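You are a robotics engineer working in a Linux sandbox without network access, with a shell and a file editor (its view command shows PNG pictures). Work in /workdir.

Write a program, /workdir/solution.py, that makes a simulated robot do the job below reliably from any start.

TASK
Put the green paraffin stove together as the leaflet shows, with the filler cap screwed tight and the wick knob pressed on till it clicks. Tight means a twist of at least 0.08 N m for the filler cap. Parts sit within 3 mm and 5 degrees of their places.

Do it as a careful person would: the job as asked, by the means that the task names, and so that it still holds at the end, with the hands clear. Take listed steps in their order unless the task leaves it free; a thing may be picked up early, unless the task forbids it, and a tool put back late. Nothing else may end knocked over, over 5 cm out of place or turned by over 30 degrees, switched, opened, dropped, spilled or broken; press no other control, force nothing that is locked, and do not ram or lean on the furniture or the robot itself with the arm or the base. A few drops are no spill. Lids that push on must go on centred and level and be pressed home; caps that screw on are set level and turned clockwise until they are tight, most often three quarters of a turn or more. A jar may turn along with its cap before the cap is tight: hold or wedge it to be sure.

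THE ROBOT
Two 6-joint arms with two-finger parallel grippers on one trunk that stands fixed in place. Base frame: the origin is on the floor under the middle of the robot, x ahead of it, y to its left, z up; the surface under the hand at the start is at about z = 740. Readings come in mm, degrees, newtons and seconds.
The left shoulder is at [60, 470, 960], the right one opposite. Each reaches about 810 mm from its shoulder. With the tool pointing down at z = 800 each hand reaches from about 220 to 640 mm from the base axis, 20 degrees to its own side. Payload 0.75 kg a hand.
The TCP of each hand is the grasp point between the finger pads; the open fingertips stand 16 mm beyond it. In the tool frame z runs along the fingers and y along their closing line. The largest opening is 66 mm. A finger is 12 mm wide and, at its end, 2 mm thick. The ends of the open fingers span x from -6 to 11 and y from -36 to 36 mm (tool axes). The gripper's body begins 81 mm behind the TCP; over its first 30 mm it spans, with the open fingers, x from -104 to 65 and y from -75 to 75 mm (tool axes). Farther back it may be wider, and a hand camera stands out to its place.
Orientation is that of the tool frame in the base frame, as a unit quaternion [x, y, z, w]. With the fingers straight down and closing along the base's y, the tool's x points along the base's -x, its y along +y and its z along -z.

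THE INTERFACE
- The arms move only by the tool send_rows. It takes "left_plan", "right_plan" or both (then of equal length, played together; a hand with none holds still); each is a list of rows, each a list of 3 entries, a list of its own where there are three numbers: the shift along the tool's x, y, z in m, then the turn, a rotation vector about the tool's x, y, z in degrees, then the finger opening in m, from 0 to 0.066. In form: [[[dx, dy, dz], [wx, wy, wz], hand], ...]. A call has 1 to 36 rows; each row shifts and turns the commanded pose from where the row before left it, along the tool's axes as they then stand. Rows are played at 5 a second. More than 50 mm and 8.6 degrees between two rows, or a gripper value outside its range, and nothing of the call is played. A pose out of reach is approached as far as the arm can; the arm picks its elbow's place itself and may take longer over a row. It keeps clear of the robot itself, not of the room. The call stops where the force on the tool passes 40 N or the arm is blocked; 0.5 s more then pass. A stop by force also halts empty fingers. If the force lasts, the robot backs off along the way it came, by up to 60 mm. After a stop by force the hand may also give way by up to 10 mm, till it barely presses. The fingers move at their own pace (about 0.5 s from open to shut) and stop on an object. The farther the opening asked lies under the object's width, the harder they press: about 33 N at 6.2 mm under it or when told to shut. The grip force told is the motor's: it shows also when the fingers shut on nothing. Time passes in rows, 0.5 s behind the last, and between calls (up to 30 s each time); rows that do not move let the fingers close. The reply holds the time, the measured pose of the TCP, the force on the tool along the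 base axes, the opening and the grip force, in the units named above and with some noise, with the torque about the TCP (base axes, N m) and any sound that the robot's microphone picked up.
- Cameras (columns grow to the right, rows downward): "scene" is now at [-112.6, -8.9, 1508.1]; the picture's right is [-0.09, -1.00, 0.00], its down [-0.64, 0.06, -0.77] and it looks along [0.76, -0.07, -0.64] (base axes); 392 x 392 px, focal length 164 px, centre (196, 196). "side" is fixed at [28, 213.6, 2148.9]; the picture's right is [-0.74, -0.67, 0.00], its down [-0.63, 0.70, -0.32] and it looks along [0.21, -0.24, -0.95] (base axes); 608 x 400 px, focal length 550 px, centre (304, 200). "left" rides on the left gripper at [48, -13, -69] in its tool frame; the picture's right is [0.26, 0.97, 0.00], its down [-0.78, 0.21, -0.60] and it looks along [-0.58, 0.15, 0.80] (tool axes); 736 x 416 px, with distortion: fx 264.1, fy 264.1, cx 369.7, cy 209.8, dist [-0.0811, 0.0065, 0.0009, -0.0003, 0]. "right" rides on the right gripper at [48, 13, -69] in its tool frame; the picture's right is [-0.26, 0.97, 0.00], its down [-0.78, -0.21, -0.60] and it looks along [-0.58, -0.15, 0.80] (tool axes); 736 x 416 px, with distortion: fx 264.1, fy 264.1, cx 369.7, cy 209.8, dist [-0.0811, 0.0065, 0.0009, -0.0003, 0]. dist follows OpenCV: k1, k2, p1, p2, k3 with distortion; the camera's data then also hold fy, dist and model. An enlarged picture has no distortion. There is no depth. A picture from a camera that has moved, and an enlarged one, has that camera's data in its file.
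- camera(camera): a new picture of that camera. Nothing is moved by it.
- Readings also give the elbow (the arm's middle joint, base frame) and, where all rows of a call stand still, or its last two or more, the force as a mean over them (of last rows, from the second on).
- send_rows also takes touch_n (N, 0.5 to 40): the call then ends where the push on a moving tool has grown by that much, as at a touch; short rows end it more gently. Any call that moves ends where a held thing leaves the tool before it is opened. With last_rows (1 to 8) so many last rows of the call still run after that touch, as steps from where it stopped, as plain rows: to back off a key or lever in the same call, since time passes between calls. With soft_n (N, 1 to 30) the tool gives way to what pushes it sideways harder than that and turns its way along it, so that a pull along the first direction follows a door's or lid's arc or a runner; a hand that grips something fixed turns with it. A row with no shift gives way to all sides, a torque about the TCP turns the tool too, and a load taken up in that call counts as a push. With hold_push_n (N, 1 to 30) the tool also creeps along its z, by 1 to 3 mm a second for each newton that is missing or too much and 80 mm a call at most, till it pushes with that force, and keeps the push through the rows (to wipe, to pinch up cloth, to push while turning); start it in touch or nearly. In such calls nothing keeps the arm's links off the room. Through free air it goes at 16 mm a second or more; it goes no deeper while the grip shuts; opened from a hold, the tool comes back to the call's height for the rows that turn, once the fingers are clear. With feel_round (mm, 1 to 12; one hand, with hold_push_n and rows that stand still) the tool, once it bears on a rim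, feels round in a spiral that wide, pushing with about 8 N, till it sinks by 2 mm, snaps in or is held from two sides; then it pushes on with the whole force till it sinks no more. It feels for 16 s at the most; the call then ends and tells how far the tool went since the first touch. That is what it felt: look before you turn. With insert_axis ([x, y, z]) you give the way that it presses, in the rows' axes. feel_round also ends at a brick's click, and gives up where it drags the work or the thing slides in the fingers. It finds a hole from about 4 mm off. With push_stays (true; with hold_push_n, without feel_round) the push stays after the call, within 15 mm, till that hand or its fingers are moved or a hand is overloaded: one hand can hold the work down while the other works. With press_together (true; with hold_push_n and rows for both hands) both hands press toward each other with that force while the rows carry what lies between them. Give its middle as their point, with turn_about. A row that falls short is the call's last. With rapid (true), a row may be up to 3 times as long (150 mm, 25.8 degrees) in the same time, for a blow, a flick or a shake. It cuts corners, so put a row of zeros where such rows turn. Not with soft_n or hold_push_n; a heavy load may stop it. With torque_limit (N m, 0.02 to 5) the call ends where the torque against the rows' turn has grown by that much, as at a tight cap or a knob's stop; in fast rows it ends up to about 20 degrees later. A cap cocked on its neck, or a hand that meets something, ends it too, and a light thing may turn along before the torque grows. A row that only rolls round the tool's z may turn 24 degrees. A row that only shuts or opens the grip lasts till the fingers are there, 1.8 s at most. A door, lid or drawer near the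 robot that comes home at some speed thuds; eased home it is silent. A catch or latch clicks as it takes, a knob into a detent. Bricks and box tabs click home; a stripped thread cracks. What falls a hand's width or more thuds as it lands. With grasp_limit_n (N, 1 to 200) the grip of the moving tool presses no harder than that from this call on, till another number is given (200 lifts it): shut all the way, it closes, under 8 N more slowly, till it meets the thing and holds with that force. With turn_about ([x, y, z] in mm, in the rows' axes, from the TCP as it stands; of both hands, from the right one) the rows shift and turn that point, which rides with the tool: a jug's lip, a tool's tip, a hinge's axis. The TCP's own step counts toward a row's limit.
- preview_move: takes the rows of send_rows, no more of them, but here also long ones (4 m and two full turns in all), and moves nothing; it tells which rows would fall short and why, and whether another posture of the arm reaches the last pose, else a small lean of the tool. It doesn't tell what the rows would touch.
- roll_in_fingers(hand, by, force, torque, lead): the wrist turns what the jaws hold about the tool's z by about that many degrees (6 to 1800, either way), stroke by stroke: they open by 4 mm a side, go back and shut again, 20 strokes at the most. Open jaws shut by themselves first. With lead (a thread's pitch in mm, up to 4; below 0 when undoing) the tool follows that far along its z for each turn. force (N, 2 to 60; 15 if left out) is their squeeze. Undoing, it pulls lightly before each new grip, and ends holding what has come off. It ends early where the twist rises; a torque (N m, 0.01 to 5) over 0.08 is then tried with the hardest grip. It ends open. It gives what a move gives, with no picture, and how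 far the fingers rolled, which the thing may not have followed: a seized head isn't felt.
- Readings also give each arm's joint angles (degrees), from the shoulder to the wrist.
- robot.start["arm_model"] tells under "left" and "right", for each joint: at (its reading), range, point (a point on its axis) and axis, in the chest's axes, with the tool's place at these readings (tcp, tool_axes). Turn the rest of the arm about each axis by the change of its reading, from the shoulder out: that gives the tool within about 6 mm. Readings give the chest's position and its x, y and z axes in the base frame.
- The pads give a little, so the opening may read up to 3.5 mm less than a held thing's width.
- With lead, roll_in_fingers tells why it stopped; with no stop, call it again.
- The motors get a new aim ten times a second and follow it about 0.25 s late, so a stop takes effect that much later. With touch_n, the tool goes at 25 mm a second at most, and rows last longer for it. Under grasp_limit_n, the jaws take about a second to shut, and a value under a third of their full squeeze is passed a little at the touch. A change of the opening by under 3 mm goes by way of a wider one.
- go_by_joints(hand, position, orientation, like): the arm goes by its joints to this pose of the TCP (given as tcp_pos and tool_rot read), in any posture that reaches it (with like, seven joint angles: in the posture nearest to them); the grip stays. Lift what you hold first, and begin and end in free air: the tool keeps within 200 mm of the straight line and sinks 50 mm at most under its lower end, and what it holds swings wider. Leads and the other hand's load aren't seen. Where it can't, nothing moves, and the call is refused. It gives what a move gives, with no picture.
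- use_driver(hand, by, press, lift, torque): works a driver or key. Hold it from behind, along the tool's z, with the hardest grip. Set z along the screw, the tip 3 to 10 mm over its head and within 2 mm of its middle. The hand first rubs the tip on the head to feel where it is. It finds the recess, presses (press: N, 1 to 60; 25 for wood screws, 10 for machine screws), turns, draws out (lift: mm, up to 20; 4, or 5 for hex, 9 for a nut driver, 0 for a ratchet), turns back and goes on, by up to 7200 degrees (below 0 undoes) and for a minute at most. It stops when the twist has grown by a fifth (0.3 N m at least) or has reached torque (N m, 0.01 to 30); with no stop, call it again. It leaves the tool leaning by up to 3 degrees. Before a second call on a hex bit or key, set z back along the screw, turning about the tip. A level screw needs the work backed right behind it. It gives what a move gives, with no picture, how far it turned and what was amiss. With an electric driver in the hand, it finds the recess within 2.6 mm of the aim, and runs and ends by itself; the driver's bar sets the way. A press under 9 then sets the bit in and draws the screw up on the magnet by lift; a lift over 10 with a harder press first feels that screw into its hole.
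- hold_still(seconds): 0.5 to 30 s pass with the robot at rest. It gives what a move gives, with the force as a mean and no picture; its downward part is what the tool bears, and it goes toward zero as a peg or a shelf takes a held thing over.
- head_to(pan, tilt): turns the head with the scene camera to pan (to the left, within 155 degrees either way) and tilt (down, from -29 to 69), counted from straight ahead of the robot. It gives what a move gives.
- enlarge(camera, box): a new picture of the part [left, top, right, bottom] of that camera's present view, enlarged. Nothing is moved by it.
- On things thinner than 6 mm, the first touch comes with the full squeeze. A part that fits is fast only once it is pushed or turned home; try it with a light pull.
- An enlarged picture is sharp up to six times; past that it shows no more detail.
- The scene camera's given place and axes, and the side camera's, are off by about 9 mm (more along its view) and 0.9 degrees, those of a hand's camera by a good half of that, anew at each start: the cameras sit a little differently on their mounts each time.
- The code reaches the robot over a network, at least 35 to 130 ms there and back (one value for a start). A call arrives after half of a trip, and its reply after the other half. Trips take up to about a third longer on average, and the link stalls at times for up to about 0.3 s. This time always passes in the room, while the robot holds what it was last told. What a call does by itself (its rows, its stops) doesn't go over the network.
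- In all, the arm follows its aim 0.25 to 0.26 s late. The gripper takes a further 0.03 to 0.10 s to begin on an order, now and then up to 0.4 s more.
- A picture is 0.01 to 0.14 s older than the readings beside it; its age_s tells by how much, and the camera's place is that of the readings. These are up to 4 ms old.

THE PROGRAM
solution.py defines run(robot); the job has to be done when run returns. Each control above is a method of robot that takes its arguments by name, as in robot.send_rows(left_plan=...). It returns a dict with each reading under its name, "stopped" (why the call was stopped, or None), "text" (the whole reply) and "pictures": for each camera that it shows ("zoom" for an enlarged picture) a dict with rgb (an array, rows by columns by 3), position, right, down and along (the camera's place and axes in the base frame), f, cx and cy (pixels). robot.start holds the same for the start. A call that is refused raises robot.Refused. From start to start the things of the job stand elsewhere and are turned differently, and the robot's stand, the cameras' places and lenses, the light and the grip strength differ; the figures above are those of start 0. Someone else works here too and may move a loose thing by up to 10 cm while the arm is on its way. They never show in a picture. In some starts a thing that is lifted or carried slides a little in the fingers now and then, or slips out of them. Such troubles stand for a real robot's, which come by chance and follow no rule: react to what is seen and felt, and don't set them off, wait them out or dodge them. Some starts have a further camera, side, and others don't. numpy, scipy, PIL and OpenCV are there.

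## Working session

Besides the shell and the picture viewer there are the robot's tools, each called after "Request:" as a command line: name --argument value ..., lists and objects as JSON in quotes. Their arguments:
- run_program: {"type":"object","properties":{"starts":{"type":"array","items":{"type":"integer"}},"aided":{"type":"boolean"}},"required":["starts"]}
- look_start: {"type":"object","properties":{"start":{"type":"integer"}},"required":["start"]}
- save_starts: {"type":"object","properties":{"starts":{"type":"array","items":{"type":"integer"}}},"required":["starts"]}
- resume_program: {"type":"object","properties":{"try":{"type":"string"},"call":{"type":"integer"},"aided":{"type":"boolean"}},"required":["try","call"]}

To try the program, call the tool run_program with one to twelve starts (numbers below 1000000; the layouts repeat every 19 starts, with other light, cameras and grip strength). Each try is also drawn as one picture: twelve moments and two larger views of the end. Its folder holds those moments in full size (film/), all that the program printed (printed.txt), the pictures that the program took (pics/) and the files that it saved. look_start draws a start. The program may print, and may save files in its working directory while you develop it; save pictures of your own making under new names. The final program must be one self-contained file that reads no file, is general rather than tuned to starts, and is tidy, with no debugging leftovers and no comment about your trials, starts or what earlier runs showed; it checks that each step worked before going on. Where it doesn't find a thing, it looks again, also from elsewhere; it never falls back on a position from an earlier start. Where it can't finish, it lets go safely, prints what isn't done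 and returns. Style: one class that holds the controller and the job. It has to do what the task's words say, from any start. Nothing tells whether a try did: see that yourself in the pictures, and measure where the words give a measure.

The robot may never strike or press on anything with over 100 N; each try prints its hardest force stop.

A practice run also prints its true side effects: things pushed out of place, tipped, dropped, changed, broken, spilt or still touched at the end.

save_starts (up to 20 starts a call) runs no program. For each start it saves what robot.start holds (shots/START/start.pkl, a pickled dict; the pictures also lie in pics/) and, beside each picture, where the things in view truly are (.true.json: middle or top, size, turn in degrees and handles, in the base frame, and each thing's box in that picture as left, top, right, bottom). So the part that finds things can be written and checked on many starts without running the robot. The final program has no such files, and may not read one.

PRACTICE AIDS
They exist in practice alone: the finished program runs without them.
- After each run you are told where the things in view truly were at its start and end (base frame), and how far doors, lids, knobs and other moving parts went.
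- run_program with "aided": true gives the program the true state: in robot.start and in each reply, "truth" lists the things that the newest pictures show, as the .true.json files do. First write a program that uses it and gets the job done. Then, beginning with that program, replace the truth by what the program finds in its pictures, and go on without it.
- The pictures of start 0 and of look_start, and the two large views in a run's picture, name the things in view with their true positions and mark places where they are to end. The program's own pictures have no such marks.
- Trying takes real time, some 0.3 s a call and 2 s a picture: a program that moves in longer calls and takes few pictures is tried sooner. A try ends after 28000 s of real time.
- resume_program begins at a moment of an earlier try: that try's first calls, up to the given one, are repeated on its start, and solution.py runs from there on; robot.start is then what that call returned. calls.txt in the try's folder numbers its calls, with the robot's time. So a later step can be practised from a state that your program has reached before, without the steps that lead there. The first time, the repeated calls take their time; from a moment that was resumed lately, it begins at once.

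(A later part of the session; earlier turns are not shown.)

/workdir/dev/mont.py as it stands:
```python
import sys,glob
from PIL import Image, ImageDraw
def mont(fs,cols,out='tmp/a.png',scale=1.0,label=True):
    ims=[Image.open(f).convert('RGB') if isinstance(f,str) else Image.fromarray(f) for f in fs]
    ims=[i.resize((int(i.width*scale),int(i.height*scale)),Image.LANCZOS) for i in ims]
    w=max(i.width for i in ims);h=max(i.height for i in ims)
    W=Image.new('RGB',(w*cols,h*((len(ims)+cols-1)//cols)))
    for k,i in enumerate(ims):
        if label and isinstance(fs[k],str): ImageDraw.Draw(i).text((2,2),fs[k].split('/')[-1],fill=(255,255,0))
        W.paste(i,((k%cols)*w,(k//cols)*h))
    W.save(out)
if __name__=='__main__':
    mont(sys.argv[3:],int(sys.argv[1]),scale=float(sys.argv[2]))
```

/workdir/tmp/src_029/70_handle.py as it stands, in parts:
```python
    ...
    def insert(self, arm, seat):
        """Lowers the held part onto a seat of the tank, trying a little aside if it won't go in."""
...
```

```bash
cd /workdir && cat src/80_job.py src/90_run.py; cat src/20_arm.py | sed -n 75,220p
```

```text
    # ---------------------------------------------------------- screwing the cap on

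    def roll_room(self, arm, direction):
        """How far the hand can roll clockwise (1) or back (-1)."""
        return JOINT_HIGH[5] - 3 - direction * arm.side * self.joints(arm)[5]

    def roll(self, arm, angle, pace, **options):
        """Rolls the hand clockwise; returns the twist against that, in N m."""
        self.turn_joints(arm, np.r_[np.zeros(5), arm.side * angle], int(abs(angle) / pace) + 1, **options)
        return self.reply[arm.name + "_ft_torque"][2]

    def twist(self, arm):
        """The twist that the cap resists with, over a few slow degrees."""
        return np.mean([self.roll(arm, 1, 0.6) for _ in range(5)][1:]) - ROLL_FRICTION

    def stroke(self, arm):
        """Turns the held cap as far as the wrist goes; returns its twist if it got tight on the way."""
        for _ in range(12):
            if self.roll_room(arm, 1) < 8 or not self.grips(arm):
                break
            try:
                resists, trials = self.roll(arm, min(self.roll_room(arm, 1), 56), 8.1, torque_limit=0.1) > 0.09, 3
            except Trouble:
                resists, trials = True, 1
            while resists and self.grips(arm) and self.roll_room(arm, 1) > -4:
                twist, trials = self.twist(arm), trials - 1
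                resists = twist > CAP_TWIST
                if resists and trials == 0:
                    return twist
        return None

    def on_neck(self, cap):
        """The cap's pose on its thread, as near as may be to where it is thought to be."""
        height = np.clip((self.place_of(cap) - self.tank)[2, 3], CAP_HOME, CAP.seat)
        return self.tank @ pose(p=(*NECK, height))

    def centre_on(self, arm, cap, within, heights):
        """Sets the open hand upright around the cap."""
        R, axis = self.tool(arm)[:3, :3], UP * (PAD[2] + CAP.holds[0][2])
        R = swing(R[:, 2], -UP) @ R
        self.settle(arm, pose(R, cap.pose[:3, 3] - R @ axis), axis, within, heights)

    def regrip(self, arm):
        """Opens, rolls back, and takes the cap anew on the hand's own axis."""
        cap = arm.held
        self.release(arm)
        cap.pose = self.on_neck(cap)
        self.centre_on(arm, cap, 5, (-2, 5))
        self.roll(arm, -self.roll_room(arm, -1), 22)
        self.resight(arm, cap, [2.5, 2.5, 3, 0.5, 0.5, 1], 4)
        self.centre_on(arm, cap, 1, (-1, 1.5))
        arm.grip, arm.held = inverse(self.tool(arm)) @ cap.pose, cap

    def screw_on(self, arm):
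        """Turns the held cap clockwise till it is tight and all the way down."""
        cap = arm.held
        for _ in range(8):
            askew = np.hypot(*arm.grip[:2, 3]) > 2 or angle_between(arm.grip[:3, 2], -UP) > 3
            if askew or self.roll_room(arm, 1) < 60 or not self.grips(arm):
                self.regrip(arm)
            self.set_fingers(arm, 0, grasp_limit_n=CAP_GRIP)
            self.bear_down(arm, 3)
            twist = self.stroke(arm)
            if twist is not None:
                arm.grip = inverse(self.tool(arm)) @ self.on_neck(cap)
                self.check_grip(arm)
                if apply(inverse(self.tank), self.place_of(cap)[:3, 3])[2] < CAP_HOME + 2.2:
                    print("The filler cap is tight at %.2f N m." % twist)
                    return
                self.roll(arm, -self.roll_room(arm, -1), 10)
        raise Trouble("the filler cap doesn't screw down")

    # --------------------------------------------------------------------- the job

    def fetch(self, kind, seat):
        """Takes a part of this kind in the hand that can seat it, by way of the board if need be."""
        for _ in range(4):
            plan = min((self.plan(part, self.tank @ seat) for part in self.parts
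                        if part.kind is kind and not part.seated), key=lambda plan: plan.cost)
            if plan.way is None:
                break
            self.pick(plan.part, plan.way)
            if plan.spot is None:
                return
            self.set_down(plan.way.arm, plan.spot)
            plan.part.relays += 1
        raise Trouble("no arm can take the %s to its place" % kind.name)

    def on_thread(self, part):
        """Whether this is the cap, on its neck and too low to be lifted off."""
        x, y, z = apply(inverse(self.tank), self.place_of(part)[:3, 3])
        return part.kind is CAP and np.hypot(x - NECK[0], y - NECK[1]) < 6 and 55 < z < CAP.seat - 1

    def inspect(self, arm, part, seat):
        """Checks in new pictures that a part which was let go sits in its place."""
        self.resight(arm, part, [3, 3, 3, 2, 2, 3], 4)
        place, middle = self.see_tank(arm) @ seat, UP * part.kind.rim[1] / 2
        if (np.linalg.norm(apply(part.pose, middle) - apply(place, middle)) > 2.7
                or angle_between(part.pose[:3, 2], place[:3, 2]) > 3.5):
            raise Trouble("the %s doesn't sit right" % part.kind.name)

    def fit(self, kind, seat):
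        """One try at a step of the leaflet, from whatever state the last one left."""
        cap = self.parts[0]
        if kind is CAP and self.on_thread(cap):
            ways = self.options(cap, cap.pose, 20).values()
            if not ways:
                raise Trouble("no arm can get at the filler cap on its neck")
            self.seize(cap, min(ways, key=lambda way: (way.lean, way.cost)))
        else:
            if self.active.held is None:
                self.fetch(kind, seat)
            self.insert(self.active, seat)
        arm, part = self.active, self.active.held
        if kind is CAP:
            self.screw_on(arm)
        part.seated = kind in FASTENED
        self.let_go(arm)
        if kind not in FASTENED:
            self.inspect(arm, part, seat)
        part.seated = True

    def back_off(self, keep):
        """After a mishap: frees the hand upward; a part still in it is kept or stood on the board."""
        arm, part = self.active, self.active.held
        self.anchor(arm)
        if part is not None and not self.grips(arm):
            self.lose(part)
            arm.held = None
        elif part is not None and (part.seated or self.on_thread(part) or part.kind is KNOB and self.clicked):
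            part.seated |= part.kind is KNOB
            self.release(arm)
        if arm.held is None:
            self.set_fingers(arm, max(arm.opening, self.reply[arm.name + "_gripper_width"] + 8))
        self.glide(arm, self.tool(arm, self.raised(arm, self.joints(arm), 40)[-1]), 10)
        if arm.held is not None and not keep:
            self.put_aside(arm)

    def put_aside(self, arm):
        for place in self.relay_places(arm.held):
            if self.best_spin(arm, place) is not None:
                return self.set_down(arm, place)
        raise Trouble("there is no place to leave the %s" % arm.held.kind.name)

    def mount(self, step):
        """Does a step of the leaflet, recovering from mishaps; False if it can't be done."""
        kind, at = STEPS[step]
        for attempt in range(8):
            try:
                if not self.find_parts():
                    break
                self.fit(kind, pose(p=(*at, kind.seat)))
            except (Trouble, self.robot.Refused) as trouble:
                print("%s: %s" % (kind.name, trouble))
                self.recover(keep=attempt % 2 == 0)
            if sum(part.seated for part in self.parts) > step:
                if kind is KNOB:
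                    print("The wick knob is pressed home; %s click was heard." % ("its" if self.clicked else "no"))
                return True
        if self.active.held is not None:
            self.recover(keep=False)
        return False

    def recover(self, keep):
        for _ in range(3):
            try:
                return self.back_off(keep)
            except (Trouble, self.robot.Refused) as trouble:
                print("backing off: %s" % trouble)

    def assemble(self):
        done = 0
        try:
            for arm in self.arms:
                self.anchor(arm)
                self.follow(arm, self.sweep(arm, [self.joints(arm), PARKED]))
            self.find_tank()
            self.calibrate()
            while done < len(STEPS) and self.mount(done):
                done += 1
            self.travel(self.active, PARKED)
        except (Trouble, self.robot.Refused) as trouble:
            print(trouble)
        if done < len(STEPS):
            print("Not fitted: " + ", ".join(kind.name for kind, _ in STEPS[done:]))
        else:
            print("The stove is assembled.")


def run(robot):
    StoveAssembler(robot).assemble()
            return None
        q = q - arm.offsets
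        return q if np.all(q > JOINT_LOW + margin) and np.all(q < JOINT_HIGH - margin) else None

    # ---------------------------------------------------------------------- motion

    def listen(self, reply):
        self.clicked |= any(sound in str(reply.get("heard")) for sound in ("snap", "click"))
        return reply

    def play(self, arm, commands, rest=1, **options):
        """Sends the arm through these joint commands."""
        poses = [self.forward(arm, q) for q in [arm.command] + list(commands)]
        steps = []
        for A, B in zip(poses, poses[1:]):
            d = difference(A, B).round(7)
            count = int(max(np.linalg.norm(d[:3]) / 48, np.linalg.norm(d[3:]) / (8.4 if d[:5].any() else 23))) + 1
            steps += [(from_rotvec(d[3:] * k / count).T @ d[:3] / count, d[3:] / count)
                      for k in range(count)]
        steps += [(np.zeros(3), np.zeros(3))] * rest
        rows = [[(shift / 1000).tolist(), w.tolist(), arm.opening / 1000] for shift, w in steps]
        for first in range(0, len(rows), 36):
            self.reply = self.listen(self.robot.send_rows(**{arm.name + "_plan": rows[first:first + 36]}, **options))
            if self.reply["stopped"]:
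                reason = self.reply["stopped"]
                self.anchor(arm)
                raise Trouble("the %s arm was stopped: %s" % (arm.name, reason))
        if len(commands):
            arm.command = commands[-1]
        if np.any(np.abs(self.joints(arm) - arm.command) > GREATEST_LAG):
            self.anchor(arm)
            raise Trouble("the %s arm is held back" % arm.name)

    def lags(self, arm, q):
        """How far each joint rests from its command after turning forward, and the width of
        the slack that friction gives it; arm.slack runs from 0 there to 1 after turning back."""
        T = self.forward(arm, q)
        lever = np.linalg.norm((T[:3, 3] - 0.4 * WRIST * T[:3, 2] - arm.shoulder)[:2])
        return (np.array([-0.08, (lever - 430) / 400, 0.2, -0.17, -0.27, -0.17]),
                np.array([0.2, 1.05 + lever / 370, 0.42, 0.34, 0.54, 0.34]))

    def follow(self, arm, path, rest=1):
        """Moves along a path of joint readings, leading each joint through its slack."""
        last = self.joints(arm)
        forward, width = self.lags(arm, last)
        drift, commands = last - arm.command - forward - arm.slack * width, []
        for q in path:
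            arm.slack = arm.slack + np.clip(np.abs(q - last) / 0.2, 0, 1) * ((q < last) - arm.slack)
            forward, width = self.lags(arm, q)
            drift, last = 0.85 * drift, q
            commands.append(q - forward - arm.slack * width - drift)
        self.play(arm, commands, rest)

    def sweep(self, arm, corners, pace=30.0):
        """Path that runs straight in joint space from corner to corner."""
        path = []
        for a, b in zip(corners, corners[1:]):
            d = difference(self.forward(arm, a), self.forward(arm, b))
            count = int(max(np.linalg.norm(d[:3]), 4.5 * np.linalg.norm(d[3:]),
                            4.5 * np.abs(b - a).max()) / pace) + 1
            path += [a + (b - a) * k / count for k in range(1, count + 1)]
        return path

    def anchor(self, arm):
        """Makes the robot's commanded pose known again, by commanding it outright."""
        forward, width = self.lags(arm, self.joints(arm))
        arm.command, arm.slack = self.joints(arm) - forward - width / 2, np.full(6, 0.5)
        T = self.forward(arm, arm.command)
        w = to_rotvec(T[:3, :3] @ TOOL_DOWN)
        half = np.radians(np.linalg.norm(w)) / 2
        (x, y, z), s = unit(w) * np.sin(half), np.cos(half)
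        try:
            self.reply = self.listen(self.robot.go_by_joints(
                hand=arm.name, position=T[:3, 3].tolist(), orientation=[-z, s, x, -y],
                like=np.insert(arm.command, 2, 0.0).tolist()))
        except self.robot.Refused:
            arm.command = self.joints(arm)

    def set_fingers(self, arm, opening, **options):
        """Opens or shuts the fingers; returns the width that they came to."""
        arm.opening = float(np.clip(opening, 0, FULL_OPENING))
        self.play(arm, [], rest=3, **options)
        return self.reply[arm.name + "_gripper_width"]

    def reach(self, arm, T):
        goal = self.solve(arm, T, -6)
        if goal is None:
            raise Trouble("a pose is out of the %s arm's reach" % arm.name)
        return goal

    def jacobian(self, arm, q, point):
        """Shift of a point of the tool, and the tool's turn, for a degree of each joint."""
        T, columns = self.tool(arm, q), []
        for step in 0.01 * np.eye(6):
            B = self.tool(arm, q + step)
            columns.append(np.r_[apply(B, point) - apply(T, point), to_rotvec(B[:3, :3] @ T[:3, :3].T)])
        return np.array(columns).T / 0.01

    def turn_joints(self, arm, change, rows=1, **options):
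        """Turns the joints by so much from where they are, taking up their slack first."""
        width = self.lags(arm, self.joints(arm))[1]
        take_up = np.clip(np.abs(change) / 0.08, 0, 1) * (arm.slack - (change < 0))
        start, arm.slack = arm.command + 0.9 * take_up * width, arm.slack - take_up
        self.play(arm, [start + change * (k + 1) / rows for k in range(rows)], rest=0, **options)

    def step_to(self, arm, T, point=PAD, pace=4.0, sparing=True):
        """One step that brings a point of the tool to where it is at T.  The roll joints, which
        move by jerks, and the heavy ones, if they had to reverse, are spared small corrections."""
        q = self.joints(arm)
        wanted = self.reach(arm, T) - q
        reverses = sparing & (np.abs(arm.slack - (wanted < 0)) > 0.5)
        free = np.abs(wanted) >= np.where(reverses, [0, 0.45, 0.3, 0.5, 0, 0.6], [0, 0, 0, 0.5, 0, 0.6])
        J = self.jacobian(arm, q, point) * np.c_[[1, 1, 0.5, 0.7, 0.7, 0.3]]
        change = np.zeros(6)
        change[free] = np.linalg.lstsq(J[:, free], J @ wanted, rcond=None)[0]
        self.turn_joints(arm, change, int(np.linalg.norm(J[:3] @ change / [1, 1, 0.5]) / pace) + 1)
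        stuck = (np.abs(change) > 0.06) & ((self.joints(arm) - q) * change < 0.25 * change ** 2)
        arm.slack = arm.slack + stuck * np.sign(change) * [0.1, 0.08, 0.1, 0.1, 0.1, 0.1]

    def miss(self, arm, T, point=PAD):
        """How far a point of the tool is beside, and above, where it would be at T."""
        error = apply(self.tool(arm), point) - apply(T, point)
        return np.hypot(*error[:2]), error[2]

    def settle(self, arm, T, point=PAD, within=0.7, heights=(-1.0, 1.0)):
        """Steps on until a point of the tool is within so much of where it would be at T."""
        for _ in range(8):
            beside, above = self.miss(arm, T, point)
            if beside < within and heights[0] < above < heights[1]:
                break
            self.step_to(arm, lifted(T, np.clip(above - 0.5, 0.6 * heights[0], 0.5 * heights[1])), point)

    def glide(self, arm, T, stride=12.0, point=PAD):
        """Goes straight to T in short steps, each correcting the one before."""
        A = self.tool(arm)
        w, shift = to_rotvec(T[:3, :3] @ A[:3, :3].T), T[:3, 3] - A[:3, 3]
        count = int(max(np.linalg.norm(shift), 2 * np.linalg.norm(w)) / stride) + 1
        for s in np.arange(1, count + 1) / count:
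            self.step_to(arm, pose(from_rotvec(w * s) @ A[:3, :3], A[:3, 3] + shift * s), point, stride / 2.5)
```

```bash
cd /workdir && ls dev && cat dev/mock.py && cat dev/ld.py && ls runs/029_start310 runs/029_start310/pics | tail -30; ls shots | head -40
```

```text
base.py
cal1.py
cal2.py
chk_fall.py
chk_find.py
chk_posts.py
chk_slide.py
dev_tail.py
e1.py
e10.py
e11.py
e2.py
e3.py
e4.py
e5.py
e6.py
e7.py
e8.py
e9.py
f1.py
f2.py
fitlib.py
fr1.py
kin.py
ld.py
lg.sh
m1.py
m2.py
m3.py
mk.sh
mock.py
mock_fall.py
mont.py
mv.py
plot.py
pre.py
res.py
st.py
t1.py
tank1.py
tank2.py
tank3.py
tankfit.py
# kinematic dry run of the job on the 19 layouts: no physics, no pictures
import sys,pickle,json,glob,time,traceback
exec(open('/workdir/dev/ld.py').read())
class FakeRobot:
    Refused=ZeroDivisionError
    def __init__(s,start): s.start=start
class Mock(StoveAssembler):
    def __init__(s,n):
        st=pickle.load(open('/workdir/shots/%d/start.pkl'%n,'rb')); s.q={}; super().__init__(FakeRobot(st)); s.reply=dict(st,text='click'); s.t=0; s.calls=0; s.pics=0; s.notes=[]
        tr={}
        for f in glob.glob('/workdir/shots/%d/pics/*.true.json'%n):
            d=json.load(open(f))
            for t in (d if isinstance(d,list) else d['things']): tr[t['name'],tuple(t['centre'])]=t
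        tk=next(t for t in tr.values() if t['name']=='stove tank'); s.tank=s.board=pose(p=[*tk['centre'][:2],752])
        for t in tr.values():
            if t['name'] in TRUE and TRUE[t['name']] is not POST:
                p=next(p for p in s.parts if p.kind is TRUE[t['name']]); p.pose=pose(turn(2,t['yaw']+(90 if p.kind is SUPPORT else 0)),[*t['centre'][:2],752])
        for p,x in zip([p for p in s.parts if p.kind is POST],(-95,-40,15)): p.pose=s.tank@pose(p=(x,-315,0)); s.holders.append(p.pose)
        for p in s.parts:
            if p.pose is None: p.pose=s.free_spots(p,p.kind.rim[0])[-1]; s.notes.append('invented '+p.kind.name)
        for a in s.arms: s.q[a.name]=PARKED.copy(); a.command=PARKED.copy()
        s.active=s.arms[0]; s.turned=0
    def joints(s,arm): return s.q[arm.name] if arm.name in s.q else super().joints(arm)
    def lags(s,arm,q): return np.zeros(6),np.zeros(6)
    def play(s,arm,commands,rest=1,**o):
        P=[s.forward(arm,q) for q in [arm.command]+list(commands)]
        rows=sum(int(max(np.linalg.norm(d[:3])/48,np.linalg.norm(d[3:])/(8.4 if d[:5].any() else 23)))+1 for d in (difference(A,B).round(7) for A,B in zip(P,P[1:])))+rest
        s.t+=0.2*rows+0.6; s.calls+=1
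        if len(commands): arm.command=commands[-1]; s.q[arm.name]=commands[-1].copy()
        s.reply.update({arm.name+'_gripper_width':max(arm.opening,s.width-1 if hasattr(s,'width') else 0),arm.name+'_ft_torque':[0,0,0.3*(s.turned>900)],arm.name+'_force':0,arm.name+'_grasp_force':0})
    def anchor(s,arm): pass
    def follow(s,arm,path,rest=1):
        col=s.obstacles(arm.held); c=[s.clearance(arm,s.tool(arm,q),col) for q in [s.joints(arm)]+path]; m=min(c)-min(c[0],c[-1],26)
        if m<-4: s.notes.append('<<tight %.0f>>'%m)
        super().follow(arm,path,rest)
    def snap(s,arm,points=None): s.pics+=1; s.t+=0.3; return Record(tool=s.tool(arm),pose=s.tool(arm)@arm.mount,arm=arm)
    def measure(s,part,view,guess,spread,reach=3): return Record(pose=guess,support=0.9,count=100)
    def refine(s,shape,T,*a,**k): return Record(pose=T,support=0.7,count=100)
    def sink(s,arm,T,push=0): return super().sink(arm,T,0.01)
    def bear_down(s,arm,f): s.t+=1.2; s.clicked=True
    GRIP=LIMIT=1
    def roll(s,arm,angle,rows,*a,**k):
        s.turned+=max(angle,0)
        if angle>0 and arm.held is not None: arm.grip=pose(p=(0,0,angle*6.2/900))@arm.grip
        return super().roll(arm,angle,rows,*a,**k)
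    def pick(s,part,way):
        s.width=part.kind.width; s.notes.append('%s:%s%d/%.0f'%(part.kind.name.split()[-1][:4] if 'sleeve' not in part.kind.name else part.kind.name[:4],way.arm.name[0],way.lean,way.cost)); super().pick(part,way)
    def enter(s,arm,T):
        s.notes[-1]+='(e%.0f)'%s.reach(arm,lifted(T,arm.held.kind.entry+8))[2]; return super().enter(arm,T)
    def set_down(s,arm,spot): s.notes[-1]+='*'; super().set_down(arm,spot)
    def log(s,*a):
        if a[0] in('TROUBLE','FAILED'): s.notes.append('!!'+str(a[1]))
    def fit(s,*a):
        try: super().fit(*a)
        except Trouble as t: s.notes.append('!!'+str(t)); raise
if __name__=='__main__':
  import io,contextlib
  for n in [int(a) for a in sys.argv[1:]] or range(19):
    t0=time.time(); s=Mock(n)
    with contextlib.redirect_stdout(io.StringIO()):
        for s.step in range(10):
            if not s.mount(s.step): s.notes.append('FAILED'); break
    print(n,s.tank[:2,3],'%.0fs %dcalls %dpics cpu%.0f'%(s.t,s.calls,s.pics,time.time()-t0),' '.join(s.notes),flush=True)
import pickle,sys,glob,numpy as np,cv2
sys.path.insert(0,'/workdir/dev')
from mont import mont
src=''.join(open(f).read() for f in sorted(glob.glob('/workdir/src/[0-8]*.py')))
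exec(src)
np.set_printoptions(precision=2,suppress=True,linewidth=170)
S=StoveAssembler.__new__(StoveAssembler)
def load(run,name='dump.pkl'):
    d=pickle.load(open('/workdir/runs/%s/%s'%(run,name),'rb')); vs=[]
    for v in d['views']:
        im=(v['image'] if v['image'].ndim==3 else cv2.imdecode(v['image'],1)).astype('f4')
        r=Record(**v); r.image=im; r.green=(im[...,1]-im[...,0])/(im.sum(2)+40); r.size=np.array(im.shape[1::-1]); r.arm=Record(name=v['arm'],side=-1 if v['arm']=='left' else 1,mount=d['mounts'][v['arm']]); r.clear=None
        vs.append(r)
    return d,vs
def overlay(view,items,gain=1,rad=1):
    im=np.clip(view.image*gain,0,255).astype('u1').copy()
    for shape,T,col in items:
        p,_=S.outline(shape,T,view)
        for u in S.pixels(view,p,T): cv2.circle(im,tuple(int(v*16) for v in u),int(16*rad),col,-1,cv2.LINE_AA,4)
    return im
KINDS=dict(CAP=CAP,KNOB=KNOB,NARROW=NARROW,WIDE=WIDE,SPREADER=SPREADER,SHIELD=SHIELD,POST=POST,SUPPORT=SUPPORT)
SHAPES=dict({k:v.shape for k,v in KINDS.items()},TANK=TANK_SHAPE)
TRUE={'filler cap':CAP,'wick knob':KNOB,'narrow burner sleeve':NARROW,'wide burner sleeve':WIDE,'flame spreader':SPREADER,'heat shield':SHIELD,'stove post':POST,'pot support':SUPPORT}
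092_zoom.json
092_zoom.png
094_zoom.json
094_zoom.png
097_zoom.json
097_zoom.png
104_zoom.json
104_zoom.png
110_zoom.json
110_zoom.png
112_zoom.json
112_zoom.png
113_zoom.json
113_zoom.png
123_zoom.json
123_zoom.png
137_zoom.json
137_zoom.png
158_zoom.json
158_zoom.png
180_zoom.json
180_zoom.png
202_zoom.json
202_zoom.png
214_zoom.json
214_zoom.png
223_zoom.json
223_zoom.png
227_zoom.json
227_zoom.png
0
1
10
11
12
13
14
15
16
17
18
2
3
4
5
6
7
8
9
```

```bash
cd /workdir && cat src/60_find.py src/62_locate.py; sed -n '/def calibrate/,$p' src/40_cal.py
```

```text
    # ------------------------------------------------------------ finding the parts

    def look_at(self, target, earlier):
        """Takes a free hand to where it sees the target, from a side unlike the earlier views'."""
        columns, choices = self.ground(), []
        for arm, roll, lean, distance in product((arm for arm in self.arms if arm.held is None),
                                                 (0, -35, 35, -70, 70, -110, 110), range(-30, 31, 10),
                                                 (278, 313, 348, 398, 458)):
            toward = np.degrees(np.arctan2(*(target - arm.shoulder)[1::-1]))
            T, sight = self.aim(arm, target, turn(2, toward + roll) @ turn(1, -lean) @ TOOL_DOWN, distance)
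            q = self.solve(arm, T, 3)
            if q is not None:
                alike = sum(max(0, 1 - angle_between(sight, target - view.pose[:3, 3]) / 45) for view in earlier)
                choices.append((abs(angle_between(sight, -UP) - 15) / 20 + distance / 120 + 5 * alike
                                + abs(roll) / 200 + 0.8 * (arm is not self.active), arm, T, q))
        for _, arm, T, q in sorted(choices, key=lambda choice: choice[0]):
            if self.clearance(arm, T, columns) > TRAVEL_ROOM:
                self.travel(arm, q)
                if arm.opening < FULL_OPENING:
                    self.set_fingers(arm, FULL_OPENING)
                return arm
        raise Trouble("no hand can get a look at a place")

    def view_field(self, target, earlier):
        """A picture of the ground around a target, from a side not yet used for it."""
        arm = self.look_at(target, [view for view in earlier if np.allclose(view.target, target, atol=30)])
        view = self.snap(arm, target + block((-105, 105), (-105, 105), (-25, 55)))
        view.target = target
        return view

    @staticmethod
    def own_spread(T, spread):
        """Doubts along and about the base axes, in the axes of T."""
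        return np.sqrt(np.square(spread).reshape(2, 3) @ T[:3, :3] ** 2).ravel()

    def measure(self, part, view, guess, spread, reach=3.0):
        """Fits a part near a guessed pose; a poor fit is tried again a wall's thickness aside."""
        spread = self.own_spread(guess, spread)
        reaches = [r for r in (9, 6, 4, 3, 2, 1.3, 0.8, 0.5, 0.35) if r <= reach]
        shape, screens = part.kind.shape, self.things(part) + [(HOLDER, guess)] * part.in_holder
        fit = self.refine(shape, guess, [view], guess, spread, reaches, screens)
        for _ in range(2):
            if not 0.22 < fit.support < 0.68:
                break
            other = max((self.refine(shape, fit.pose @ pose(p=shift), [view], guess, spread, reaches[-4:], screens)
                         for shift in np.r_[1.9 * ring(5), [2.2 * UP, -2.2 * UP]]), key=lambda fit: fit.support)
            if other.support < fit.support + 0.02:
                break
            fit = other
        return fit

    def search(self, part, view, guesses, spread):
        """The three best fits that come of many guesses."""
        rough = [self.refine(part.kind.shape, T, [view], T, self.own_spread(T, spread), (3, 2, 1.3, 0.8, 0.5),
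                             self.things(part)) for T in guesses]
        return [self.measure(part, view, fit.pose, spread, 1.3)
                for fit in sorted(rough, key=lambda fit: -fit.support)[:3]]

    def close_up(self, arm, part, margin=6):
        points = self.hull(part.kind)
        return self.snap(arm, apply(self.place_of(part), points + margin * unit(points - part.kind.shape.pivot)))

    def clear_view(self, view):
        """Mask of the pixels that the view's own fingers leave free."""
        if view.clear is None:
            u = np.dstack(np.meshgrid(*(np.arange(2, n, 4) for n in view.size)))
            rays = np.dstack([(u - view.centre) / view.f, np.ones(u.shape[:2])])
            hidden = self.behind_fingers(view, apply(view.pose, 300 * rays.reshape(-1, 3)))
            hidden = cv2.dilate(hidden.reshape(u.shape[:2]).astype(np.float32), np.ones((3, 3)))
            view.clear = 1 - cv2.resize(hidden, tuple(int(n) for n in view.size))
        return view.clear

    @staticmethod
    def field(image, feature, step):
        """How strongly a picture shows, at each place, a perforation, a streak of bare steel or an
        edge; edges are complex numbers with twice their normals' angles."""
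        if feature == "dots":
            shade = cv2.GaussianBlur(np.log(image.sum(2) + 30), (0, 0), 0.8)
            xx, yy, xy = (cv2.Sobel(shade, -1, *order) / 8 for order in ((2, 0), (0, 2), (1, 1)))
            pit = cv2.dilate(np.maximum(xx + yy - np.hypot(xx - yy, 2 * xy), 0), np.ones((5, 5)))
            return pit ** 2 / (pit ** 2 + 0.012 ** 2)
        if feature == "steel":
            pallor = np.log((image[..., 2] + 20) / (image[..., 0] + 20))
            streak = cv2.morphologyEx(pallor, cv2.MORPH_TOPHAT, np.ones((13, 13)))
            return streak ** 2 / (streak ** 2 + 0.15 ** 2)
        slope = cv2.Sobel(image, -1, 0, 1) + 1j * cv2.Sobel(image, -1, 1, 0)
        return (slope ** 2).sum(2) / ((np.abs(slope) ** 2).sum(2) + (30 * step) ** 2)

    @staticmethod
    def stencil(kind, heading, step):
        """The field of a part seen from above, standing or else lying along a heading; what
        lies around a lying part counts against it."""
        radius, length = kind.rim
        half = int((radius if heading is None else np.hypot(radius + 8, length + 5)) / step) + 3
        x, y = step * np.mgrid[-half:half + 1, -half:half + 1]
        near = lambda distance: np.exp(-np.square(distance / step))
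        if heading is None:
            band = near(np.hypot(x, y) - radius) * np.exp(2j * np.arctan2(y, x))
            return band / np.abs(band).sum()
        axis = np.exp(1j * np.radians(heading))
        along, across = np.abs(((x + 1j * y) / axis).real), np.abs(((x + 1j * y) / axis).imag)
        if kind.name in MARKINGS:
            beyond = np.maximum(along - MARKINGS[kind.name][1] / 2, across - radius + 1)
            inner, outer = beyond < 0, np.abs(beyond - 5) < 3
            return inner / inner.sum() - 0.7 * outer / outer.sum()
        inner, outer = along < length / 2, np.abs(along - 0.75 * length - 5) < length / 4
        return near(across - radius) * (0.7 * outer - inner) * axis ** 2 / (near(across - radius) * inner).sum()

    def candidates(self, part, views, level, lying=False):
        """The free places on a level where a part's stencils match best: match, place, heading."""
        radius, length = part.kind.rim
        feature = MARKINGS[part.kind.name][0] if lying and part.kind.name in MARKINGS else "edges"
        headings = range(0, 180, 5) if lying else [None]
        step = 1.0 if lying or radius < 20 else 1.5
        height = level + (length if not lying else radius if feature == "edges" else 1.7 * radius)
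        corner = apply(self.board, [20, 0, 0])[:2] - SEARCHED - radius
        shape = tuple((2 * (SEARCHED + radius) / step).astype(int))
        blend = lambda a, b: cv2.filter2D(np.float32(a), -1, np.float32(b), borderType=cv2.BORDER_CONSTANT)
        field, weight = np.zeros(shape, complex), np.zeros(shape)
        for view in views:
            image, covered, points = self.ortho(view, view.image, height, corner, shape, step)
            sight = points - view.pose[:3, 3]
            trust = covered * self.sample(self.clear_view(view), self.pixels(view, points)) * unit(sight)[..., 2] ** 4
            field += trust * self.field(image, feature, step)
            weight += trust
        matches = []
        for stencil in (self.stencil(part.kind, heading, step) for heading in headings):
            match = blend(field.real, stencil.real) + blend(field.imag, stencil.imag)
            matches.append(match / (0.35 + blend(weight, np.abs(stencil) / np.abs(stencil).sum())))
        score = cv2.GaussianBlur(cv2.dilate(np.max(matches, 0), np.ones((3, 3))), (0, 0), 0.7)
        peaks = np.argwhere((score == cv2.dilate(score, np.ones((9, 9)))) & (score > 0.08))
        columns, found = self.columns(self.things(part)), []
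        columns = columns[columns[:, 4] > level + 1]
        for i, j in sorted(peaks, key=lambda peak: -score[tuple(peak)]):
            place = np.r_[corner + step * np.array([i, j]), level]
            foot = place + np.r_[radius * ring(12) * (not lying), [UP]] - 10 * UP
            free = self.room(foot, columns) > -min(4, radius / 3)
            if len(found) < 10 and free and level in self.levels(place + 8 * ring(4)):
                found.append((score[i, j], place, headings[np.argmax([match[i, j] for match in matches])]))
        return found

    def confirm(self, part, views, T):
        """Fits a part near T in each view that shows it; the support is that of all of them."""
        fits = [self.measure(part, view, T, [2.5, 2.5, 0.6, 0.3, 0.3, 4], 3) for view in views]
        agreed = sum(fit.support * fit.count for fit in fits) / (sum(fit.count for fit in fits) + 10)
        return Record(pose=max(fits, key=lambda fit: fit.support ** 2 * fit.count).pose, support=agreed)

    def turn_of_holes(self, views, place):
        """The turn of the pot support at which its three holes show the wood beneath."""
        total = np.zeros(360)
        for view in views:
            u = self.pixels(view, place + SOCKET_CIRCLE * ring(360) + UP)
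            warmth = self.sample(view.image, u[None])[0] @ [1, 0, -1]
            spot = warmth - np.maximum(np.roll(warmth, 7), np.roll(warmth, -7))
            total += np.maximum(spot, 0) * self.inside(view, u)
        return (total + np.roll(total, 1) + np.roll(total, -1)).reshape(3, 120).sum(0).argmax()

    def spot_standing(self, part, views, levels):
        """The fit of a part standing on one of these levels or on its seat, if the views show it so."""
        places = [(match, place) for level in levels for match, place, _ in self.candidates(part, views, level)]
        if part.goal is not None:
            places += [(0.3, apply(self.tank @ part.goal, UP * rise)) for rise in (-6, -3, 0, 3, part.kind.entry)]
        best, found = 0.87, None
        for match, place in sorted(places, key=lambda place: -place[0]):
            if match + 0.8 > best:
                yaw = self.turn_of_holes(views, place) if part.kind is SUPPORT else 0
                fit = self.confirm(part, views, pose(turn(2, yaw), place))
                if fit.support > 0.44 and match + fit.support > best:
                    best, found = match + fit.support, fit
        return found

    def cocked_poses(self, part):
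        """Poses of a part that has caught on the edge of its seat."""
        if part.goal is None:
            return []
        angle = min(np.degrees(part.kind.entry / part.kind.rim[0] / 2), 10)
        return [self.tank @ lifted(part.goal, part.kind.entry / 2) @ tipped(heading, angle, (0, 0, 0), 0)
                @ pose(p=(offset, 0, 0)) @ pose(turn(2, -heading))
                for offset in (2, 7, 12) for heading in range(0, 360, 30)]

    def spot_fallen(self, part, views, levels):
        """The fit of a part lying or leaning on one of these levels or on its seat, if the views show it so."""
        (radius, length), guesses = part.kind.rim, [(0.3, T, 6) for T in self.cocked_poses(part)]
        middle = max(t.high for t in part.kind.shape.tubes) / 2
        for level in levels:
            for match, place, heading in self.candidates(part, views, level, True)[:3]:
                guesses += [(match, tipped(heading + end, 90, place + UP * radius, middle + shift), 2)
                            for end in range(0, 360, 90 if part.kind is WIDE else 180)
                            for shift in ((-7, 0) if part.kind is POST else (0,)) if match > 0.25]
            for match, place, _ in self.candidates(part, views, level)[:3] if length < 20 else ():
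                guesses += [(match, tipped(heading, 25, place + UP * (length + 5), length), 10)
                            for heading in range(0, 360, 60)]
        fits = []
        for match, T, doubt in guesses:
            fit = self.refine(part.kind.shape, T, views, T, self.own_spread(T, [4, 4, doubt / 2.5, doubt, doubt, 4]),
                              (6, 5, 4, 3, 2, 1.5, 1), self.things(part))
            fits.append((match / 2 + fit.support * fit.count / (fit.count + 60), match, fit.pose))
        fits = [(match, self.confirm(part, views, T)) for _, match, T in sorted(fits, key=lambda fit: -fit[0])[:4]]
        fits = [(match / 2 + fit.support, fit) for match, fit in fits if fit.support > 0.35]
        score, fit = max(fits, key=lambda fit: fit[0], default=(0, None))
        return fit if score > 0.65 else None

    def locate(self, part, views, thorough):
        """Gives a part the pose at which the views show it; a thorough search allows for a fall."""
        levels = self.tank[2, 3] + np.array([0, -BOARD_THICKNESS, DECK] if thorough else [0])
        fits = [self.spot_standing(part, views, levels)]
        if thorough and not (fits[0] and fits[0].support > 0.72):
            fits.append(self.spot_fallen(part, views, levels))
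        if any(fits):
            part.pose = max(filter(None, fits), key=lambda fit: fit.support).pose

    def look_around(self, part, target, views):
        """Looks for a part, standing or fallen, in two more pictures of what is around a target."""
        part.pose = None
        for _ in range(2):
            views.append(self.view_field(target, views))
        self.locate(part, views[-2:], True)

    def missing(self):
        return sorted((part for part in self.parts if part.pose is None), key=lambda part: -part.kind.rim[0])

    def find_parts(self):
        """Looks for the missing parts around their last places and all over the board, from new sides each time."""
        fields, views = [apply(self.board, field) for field in FIELDS], []
        for _ in range(4):
            for part in self.missing():
                if part.last is not None:
                    self.look_around(part, part.last, views)
            if not self.missing():
                break
            for target in fields[::-1] if self.active is self.arms[0] else fields:
                views.append(self.view_field(target, views))
            for thorough in (False, True):
                for part in self.missing():
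                    self.locate(part, views, thorough)
                    if thorough and part.pose is not None:
                        self.look_around(part, apply(part.pose, UP * part.kind.rim[1] / 2), [])
        for part in self.missing():
            print("The %s isn't to be found." % part.kind.name)
            return False
        self.holders = self.holders or [part.pose for part in self.parts if part.in_holder]
        return True

    def lose(self, part):
        """Notes that a part isn't where it was thought to be, and where to look for it first."""
        place = self.place_of(part)[:3, 3]
        over_tank = self.levels(place[None])[0] > self.tank[2, 3]
        height = part.kind.seat + part.kind.rim[1] / 2 if over_tank else 25
        part.pose, part.last = None, np.r_[place[:2], self.tank[2, 3] + height]
    def calibrate(self):
        """Finds the joints' true zeros, the cameras' true mounts and the tank's pose."""
        self.sightings, self.rough_tank, self.model = [], self.tank, np.zeros(40)
        for arm in self.arms:
            good = 0
            for q in self.calibration_postures(arm, 11):
                self.travel(arm, q)
                view, fit = self.sight_tank(arm, 45 if good < 3 else 12)
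                if fit.support > 0.62 and fit.count > 200:
                    good += 1
                    self.add_sighting(view, fit, TANK_SHAPE)
                    if good in (5, 7):
                        self.sight_fingers(arm)
            if good < 5:
                raise Trouble("the %s hand camera can't make out the tank" % arm.name)

    def add_sighting(self, view, fit, shape):
        pivot = pose(p=shape.pivot)
        doubt = np.linalg.inv(fit.information + 1e-4 * np.eye(6)) + np.diag(np.square([0.25] * 3 + [0.08] * 3))
        self.sightings.append(Record(arm=view.arm, q=view.q, shape=shape, pivot=pivot,
                                     seen=inverse(view.pose) @ fit.pose @ pivot,
                                     whiten=np.linalg.inv(np.linalg.cholesky(doubt))))
        self.adjust()

    def set_model(self, x):
        self.tank = self.board = self.rough_tank @ pose(turn(2, x[3]), x[:3])
        for arm, v in zip(self.arms, x[4:].reshape(2, 18)):
            arm.offsets, arm.mount = v[:6], arm.given_mount @ nudge(v[6:12])
            arm.base = pose(p=arm.shoulder) @ nudge(v[12:]) @ pose(p=-arm.shoulder)

    def misfits(self, x):
        self.set_model(x)
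        return np.array([s.whiten @ difference(
            (self.tool(s.arm, s.q) if s.shape is TANK_SHAPE else np.eye(4)) @ s.arm.mount @ s.seen,
            (self.tank if s.shape is TANK_SHAPE else np.eye(4)) @ s.pivot) for s in self.sightings])

    def adjust(self):
        """Robust least squares of the model over all sightings."""
        per_arm = [1.5, 1.0, 1.2, 3, 2.5, 3] + [4, 4, 6, 1.2, 1.2, 1.2] + [1.5, 1.5, 1.5, 0.15, 0.15, 0.1]
        stiffness = np.diag(1 / np.square([40, 40, 10, 8] + 2 * per_arm))
        x = self.model
        for step in range(5):
            r = self.misfits(x)
            if step in (0, 2):
                J = np.stack([(self.misfits(x + e) - r).ravel() / 0.01 for e in 0.01 * np.eye(40)], 1)
            weight = np.repeat(1 / (1 + (r ** 2).sum(1) / 16) if step > 1 else np.ones(len(r)), 6)
            x = x - np.linalg.solve((J.T * weight) @ J + stiffness, (J.T * weight) @ r.ravel() + stiffness @ x)
        self.model = x
        self.set_model(x)
```

View /workdir/runs/029_start310/pics/227_zoom.png

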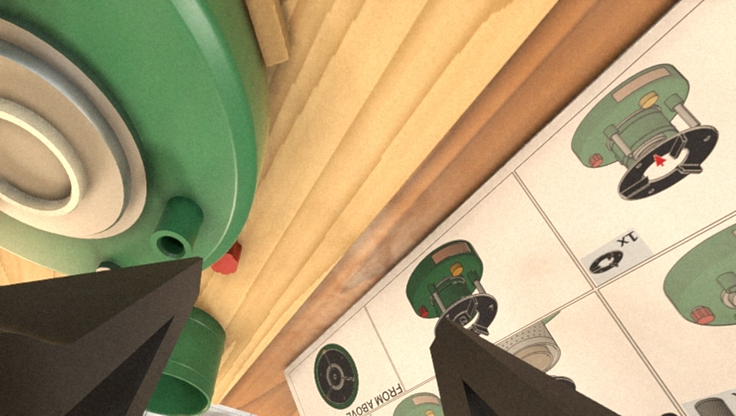

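```bash
cd /workdir && ls runs/029_start310/pics | tr '\n' ' '; tail -30 runs/029_start310/calls.txt | cut -c1-160; cat dev/mont.py
```

```text
000_left.json 000_left.png 000_right.json 000_right.png 000_scene.json 000_scene.png 000_side.json 000_side.png 007_zoom.json 007_zoom.png 010_zoom.json 010_zoom.png 012_zoom.json 012_zoom.png 015_zoom.json 015_zoom.png 017_zoom.json 017_zoom.png 020_zoom.json 020_zoom.png 021_zoom.json 021_zoom.png 023_zoom.json 023_zoom.png 026_zoom.json 026_zoom.png 027_zoom.json 027_zoom.png 029_zoom.json 029_zoom.png 032_zoom.json 032_zoom.png 035_zoom.json 035_zoom.png 037_zoom.json 037_zoom.png 043_zoom.json 043_zoom.png 046_zoom.json 046_zoom.png 048_zoom.json 048_zoom.png 051_zoom.json 051_zoom.png 054_zoom.json 054_zoom.png 055_zoom.json 055_zoom.png 057_zoom.json 057_zoom.png 060_zoom.json 060_zoom.png 061_zoom.json 061_zoom.png 063_zoom.json 063_zoom.png 066_zoom.json 066_zoom.png 068_zoom.json 068_zoom.png 071_zoom.json 071_zoom.png 074_zoom.json 074_zoom.png 076_zoom.json 076_zoom.png 078_zoom.json 078_zoom.png 081_zoom.json 081_zoom.png 083_zoom.json 083_zoom.png 085_zoom.json 085_zoom.png 089_zoom.json 089_zoom.png 092_zoom.json 092_zoom.png 094_zoom.json 094_zoom.png 097_zoom.json 097_zoom.png 104_zoom.json 104_zoom.png 110_zoom.json 110_zoom.png 112_zoom.json 112_zoom.png 113_zoom.json 113_zoom.png 123_zoom.json 123_zoom.png 137_zoom.json 137_zoom.png 158_zoom.json 158_zoom.png 180_zoom.json 180_zoom.png 202_zoom.json 202_zoom.png 214_zoom.json 214_zoom.png 223_zoom.json 223_zoom.png 227_zoom.json 227_zoom.png 218 414.5 s send_rows
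219 415.7 s send_rows
220 417.0 s send_rows
221 418.2 s send_rows
222 419.4 s send_rows
223 420.5 s send_rows
224 423.6 s go_by_joints
225 424.8 s send_rows
226 426.0 s send_rows
227 427.4 s send_rows
228 428.4 s send_rows
229 429.9 s send_rows
230 431.3 s send_rows
231 434.4 s go_by_joints
232 435.6 s send_rows
233 436.9 s send_rows
234 438.1 s send_rows
235 439.3 s send_rows
236 440.3 s send_rows
237 441.5 s send_rows
238 442.5 s send_rows
239 445.5 s go_by_joints
240 446.8 s send_rows
241 448.0 s send_rows
242 449.3 s send_rows
243 450.7 s send_rows
244 451.9 s send_rows
245 452.9 s send_rows
246 454.1 s send_rows
247 458.3 s send_rows
import sys,glob
from PIL import Image, ImageDraw
def mont(fs,cols,out='tmp/a.png',scale=1.0,label=True):
    ims=[Image.open(f).convert('RGB') if isinstance(f,str) else Image.fromarray(f) for f in fs]
    ims=[i.resize((int(i.width*scale),int(i.height*scale)),Image.LANCZOS) for i in ims]
    w=max(i.width for i in ims);h=max(i.height for i in ims)
    W=Image.new('RGB',(w*cols,h*((len(ims)+cols-1)//cols)))
    for k,i in enumerate(ims):
        if label and isinstance(fs[k],str): ImageDraw.Draw(i).text((2,2),fs[k].split('/')[-1],fill=(255,255,0))
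        W.paste(i,((k%cols)*w,(k//cols)*h))
    W.save(out)
if __name__=='__main__':
    mont(sys.argv[3:],int(sys.argv[1]),scale=float(sys.argv[2]))
```

```bash
cd /workdir && python3 - <<'E'
import sys; sys.path.insert(0,'dev')
from mont import mont
import glob
fs=sorted(glob.glob('runs/029_start310/pics/*_zoom.png'))[1:25]
mont(fs,4,'tmp/a.png',0.55)
E
ls runs | tail -40 | tr '\n' ' '; ls runs/026_start200
```

```text
024_start102 024_start103 024_start104 024_start105 024_start106 024_start107 024_start108 024_start109 024_start110 024_start111 025_start112 026_start105 026_start200 026_start201 026_start202 026_start203 026_start204 026_start205 026_start206 026_start207 026_start208 026_start209 026_start210 027_start201 028_start0 028_start12 028_start3 028_start9 029_start300 029_start301 029_start302 029_start303 029_start304 029_start305 029_start306 029_start307 029_start308 029_start309 029_start310 029_start311 calls.txt
dump.pkl
film
film.png
log.txt
marks.pkl
o0077_CAP.jpg
o0085_CAP.jpg
o0092_CAP.jpg
o0094_CAP.jpg
o0108_CAP.jpg
o0115_CAP.jpg
o0127_CAP.jpg
o0129_CAP.jpg
o0130_TANK.jpg
o0147_CAP.jpg
o0160_CAP.jpg
o0180_CAP.jpg
o0196_CAP.jpg
o0210_CAP.jpg
o0220_KNOB.jpg
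o0227_KNOB.jpg
o0235_KNOB.jpg
o0237_KNOB.jpg
o0238_TANK.jpg
o0254_KNOB.jpg
o0256_KNOB.jpg
o0268_NARROW.jpg
o0275_NARROW.jpg
o0284_NARROW.jpg
o0286_NARROW.jpg
o0287_TANK.jpg
o0298_NARROW.jpg
o0306_NARROW.jpg
o0307_TANK.jpg
o0309_WIDE.jpg
o0316_WIDE.jpg
o0328_WIDE.jpg
o0331_WIDE.jpg
o0332_TANK.jpg
o0339_WIDE.jpg
o0340_TANK.jpg
o0349_WIDE.jpg
o0357_WIDE.jpg
o0358_TANK.jpg
o0361_SPREADER.jpg
o0368_SPREADER.jpg
o0373_SPREADER.jpg
o0376_SPREADER.jpg
o0377_TANK.jpg
o0378_NARROW.jpg
o0390_SPREADER.jpg
o0397_SPREADER.jpg
o0398_TANK.jpg
o0400_SHIELD.jpg
o0407_SHIELD.jpg
o0419_SHIELD.jpg
o0435_SHIELD.jpg
o0442_SHIELD.jpg
o0454_SHIELD.jpg
o0456_SHIELD.jpg
o0457_TANK.jpg
o0466_SHIELD.jpg
o0467_TANK.jpg
o0480_SHIELD.jpg
o0488_SHIELD.jpg
o0489_TANK.jpg
o0491_POST.jpg
o0500_POST.jpg
o0509_POST.jpg
o0512_POST.jpg
o0513_TANK.jpg
o0535_POST.jpg
o0545_POST.jpg
o0546_TANK.jpg
o0548_POST.jpg
o0558_POST.jpg
o0573_POST.jpg
o0575_POST.jpg
o0592_POST.jpg
o0601_POST.jpg
o0613_POST.jpg
o0615_POST.jpg
o0616_TANK.jpg
o0635_POST.jpg
o0645_POST.jpg
o0646_TANK.jpg
o0649_POST.jpg
o0658_POST.jpg
o0666_POST.jpg
o0668_POST.jpg
o0669_TANK.jpg
o0690_POST.jpg
o0700_POST.jpg
o0701_TANK.jpg
o0704_SUPPORT.jpg
o0716_SUPPORT.jpg
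o0724_SUPPORT.jpg
o0736_SUPPORT.jpg
o0739_SUPPORT.jpg
o0740_TANK.jpg
o0752_SUPPORT.jpg
o0754_SUPPORT.jpg
o0762_SUPPORT.jpg
o0763_TANK.jpg
pics
printed.txt
solution.py
```

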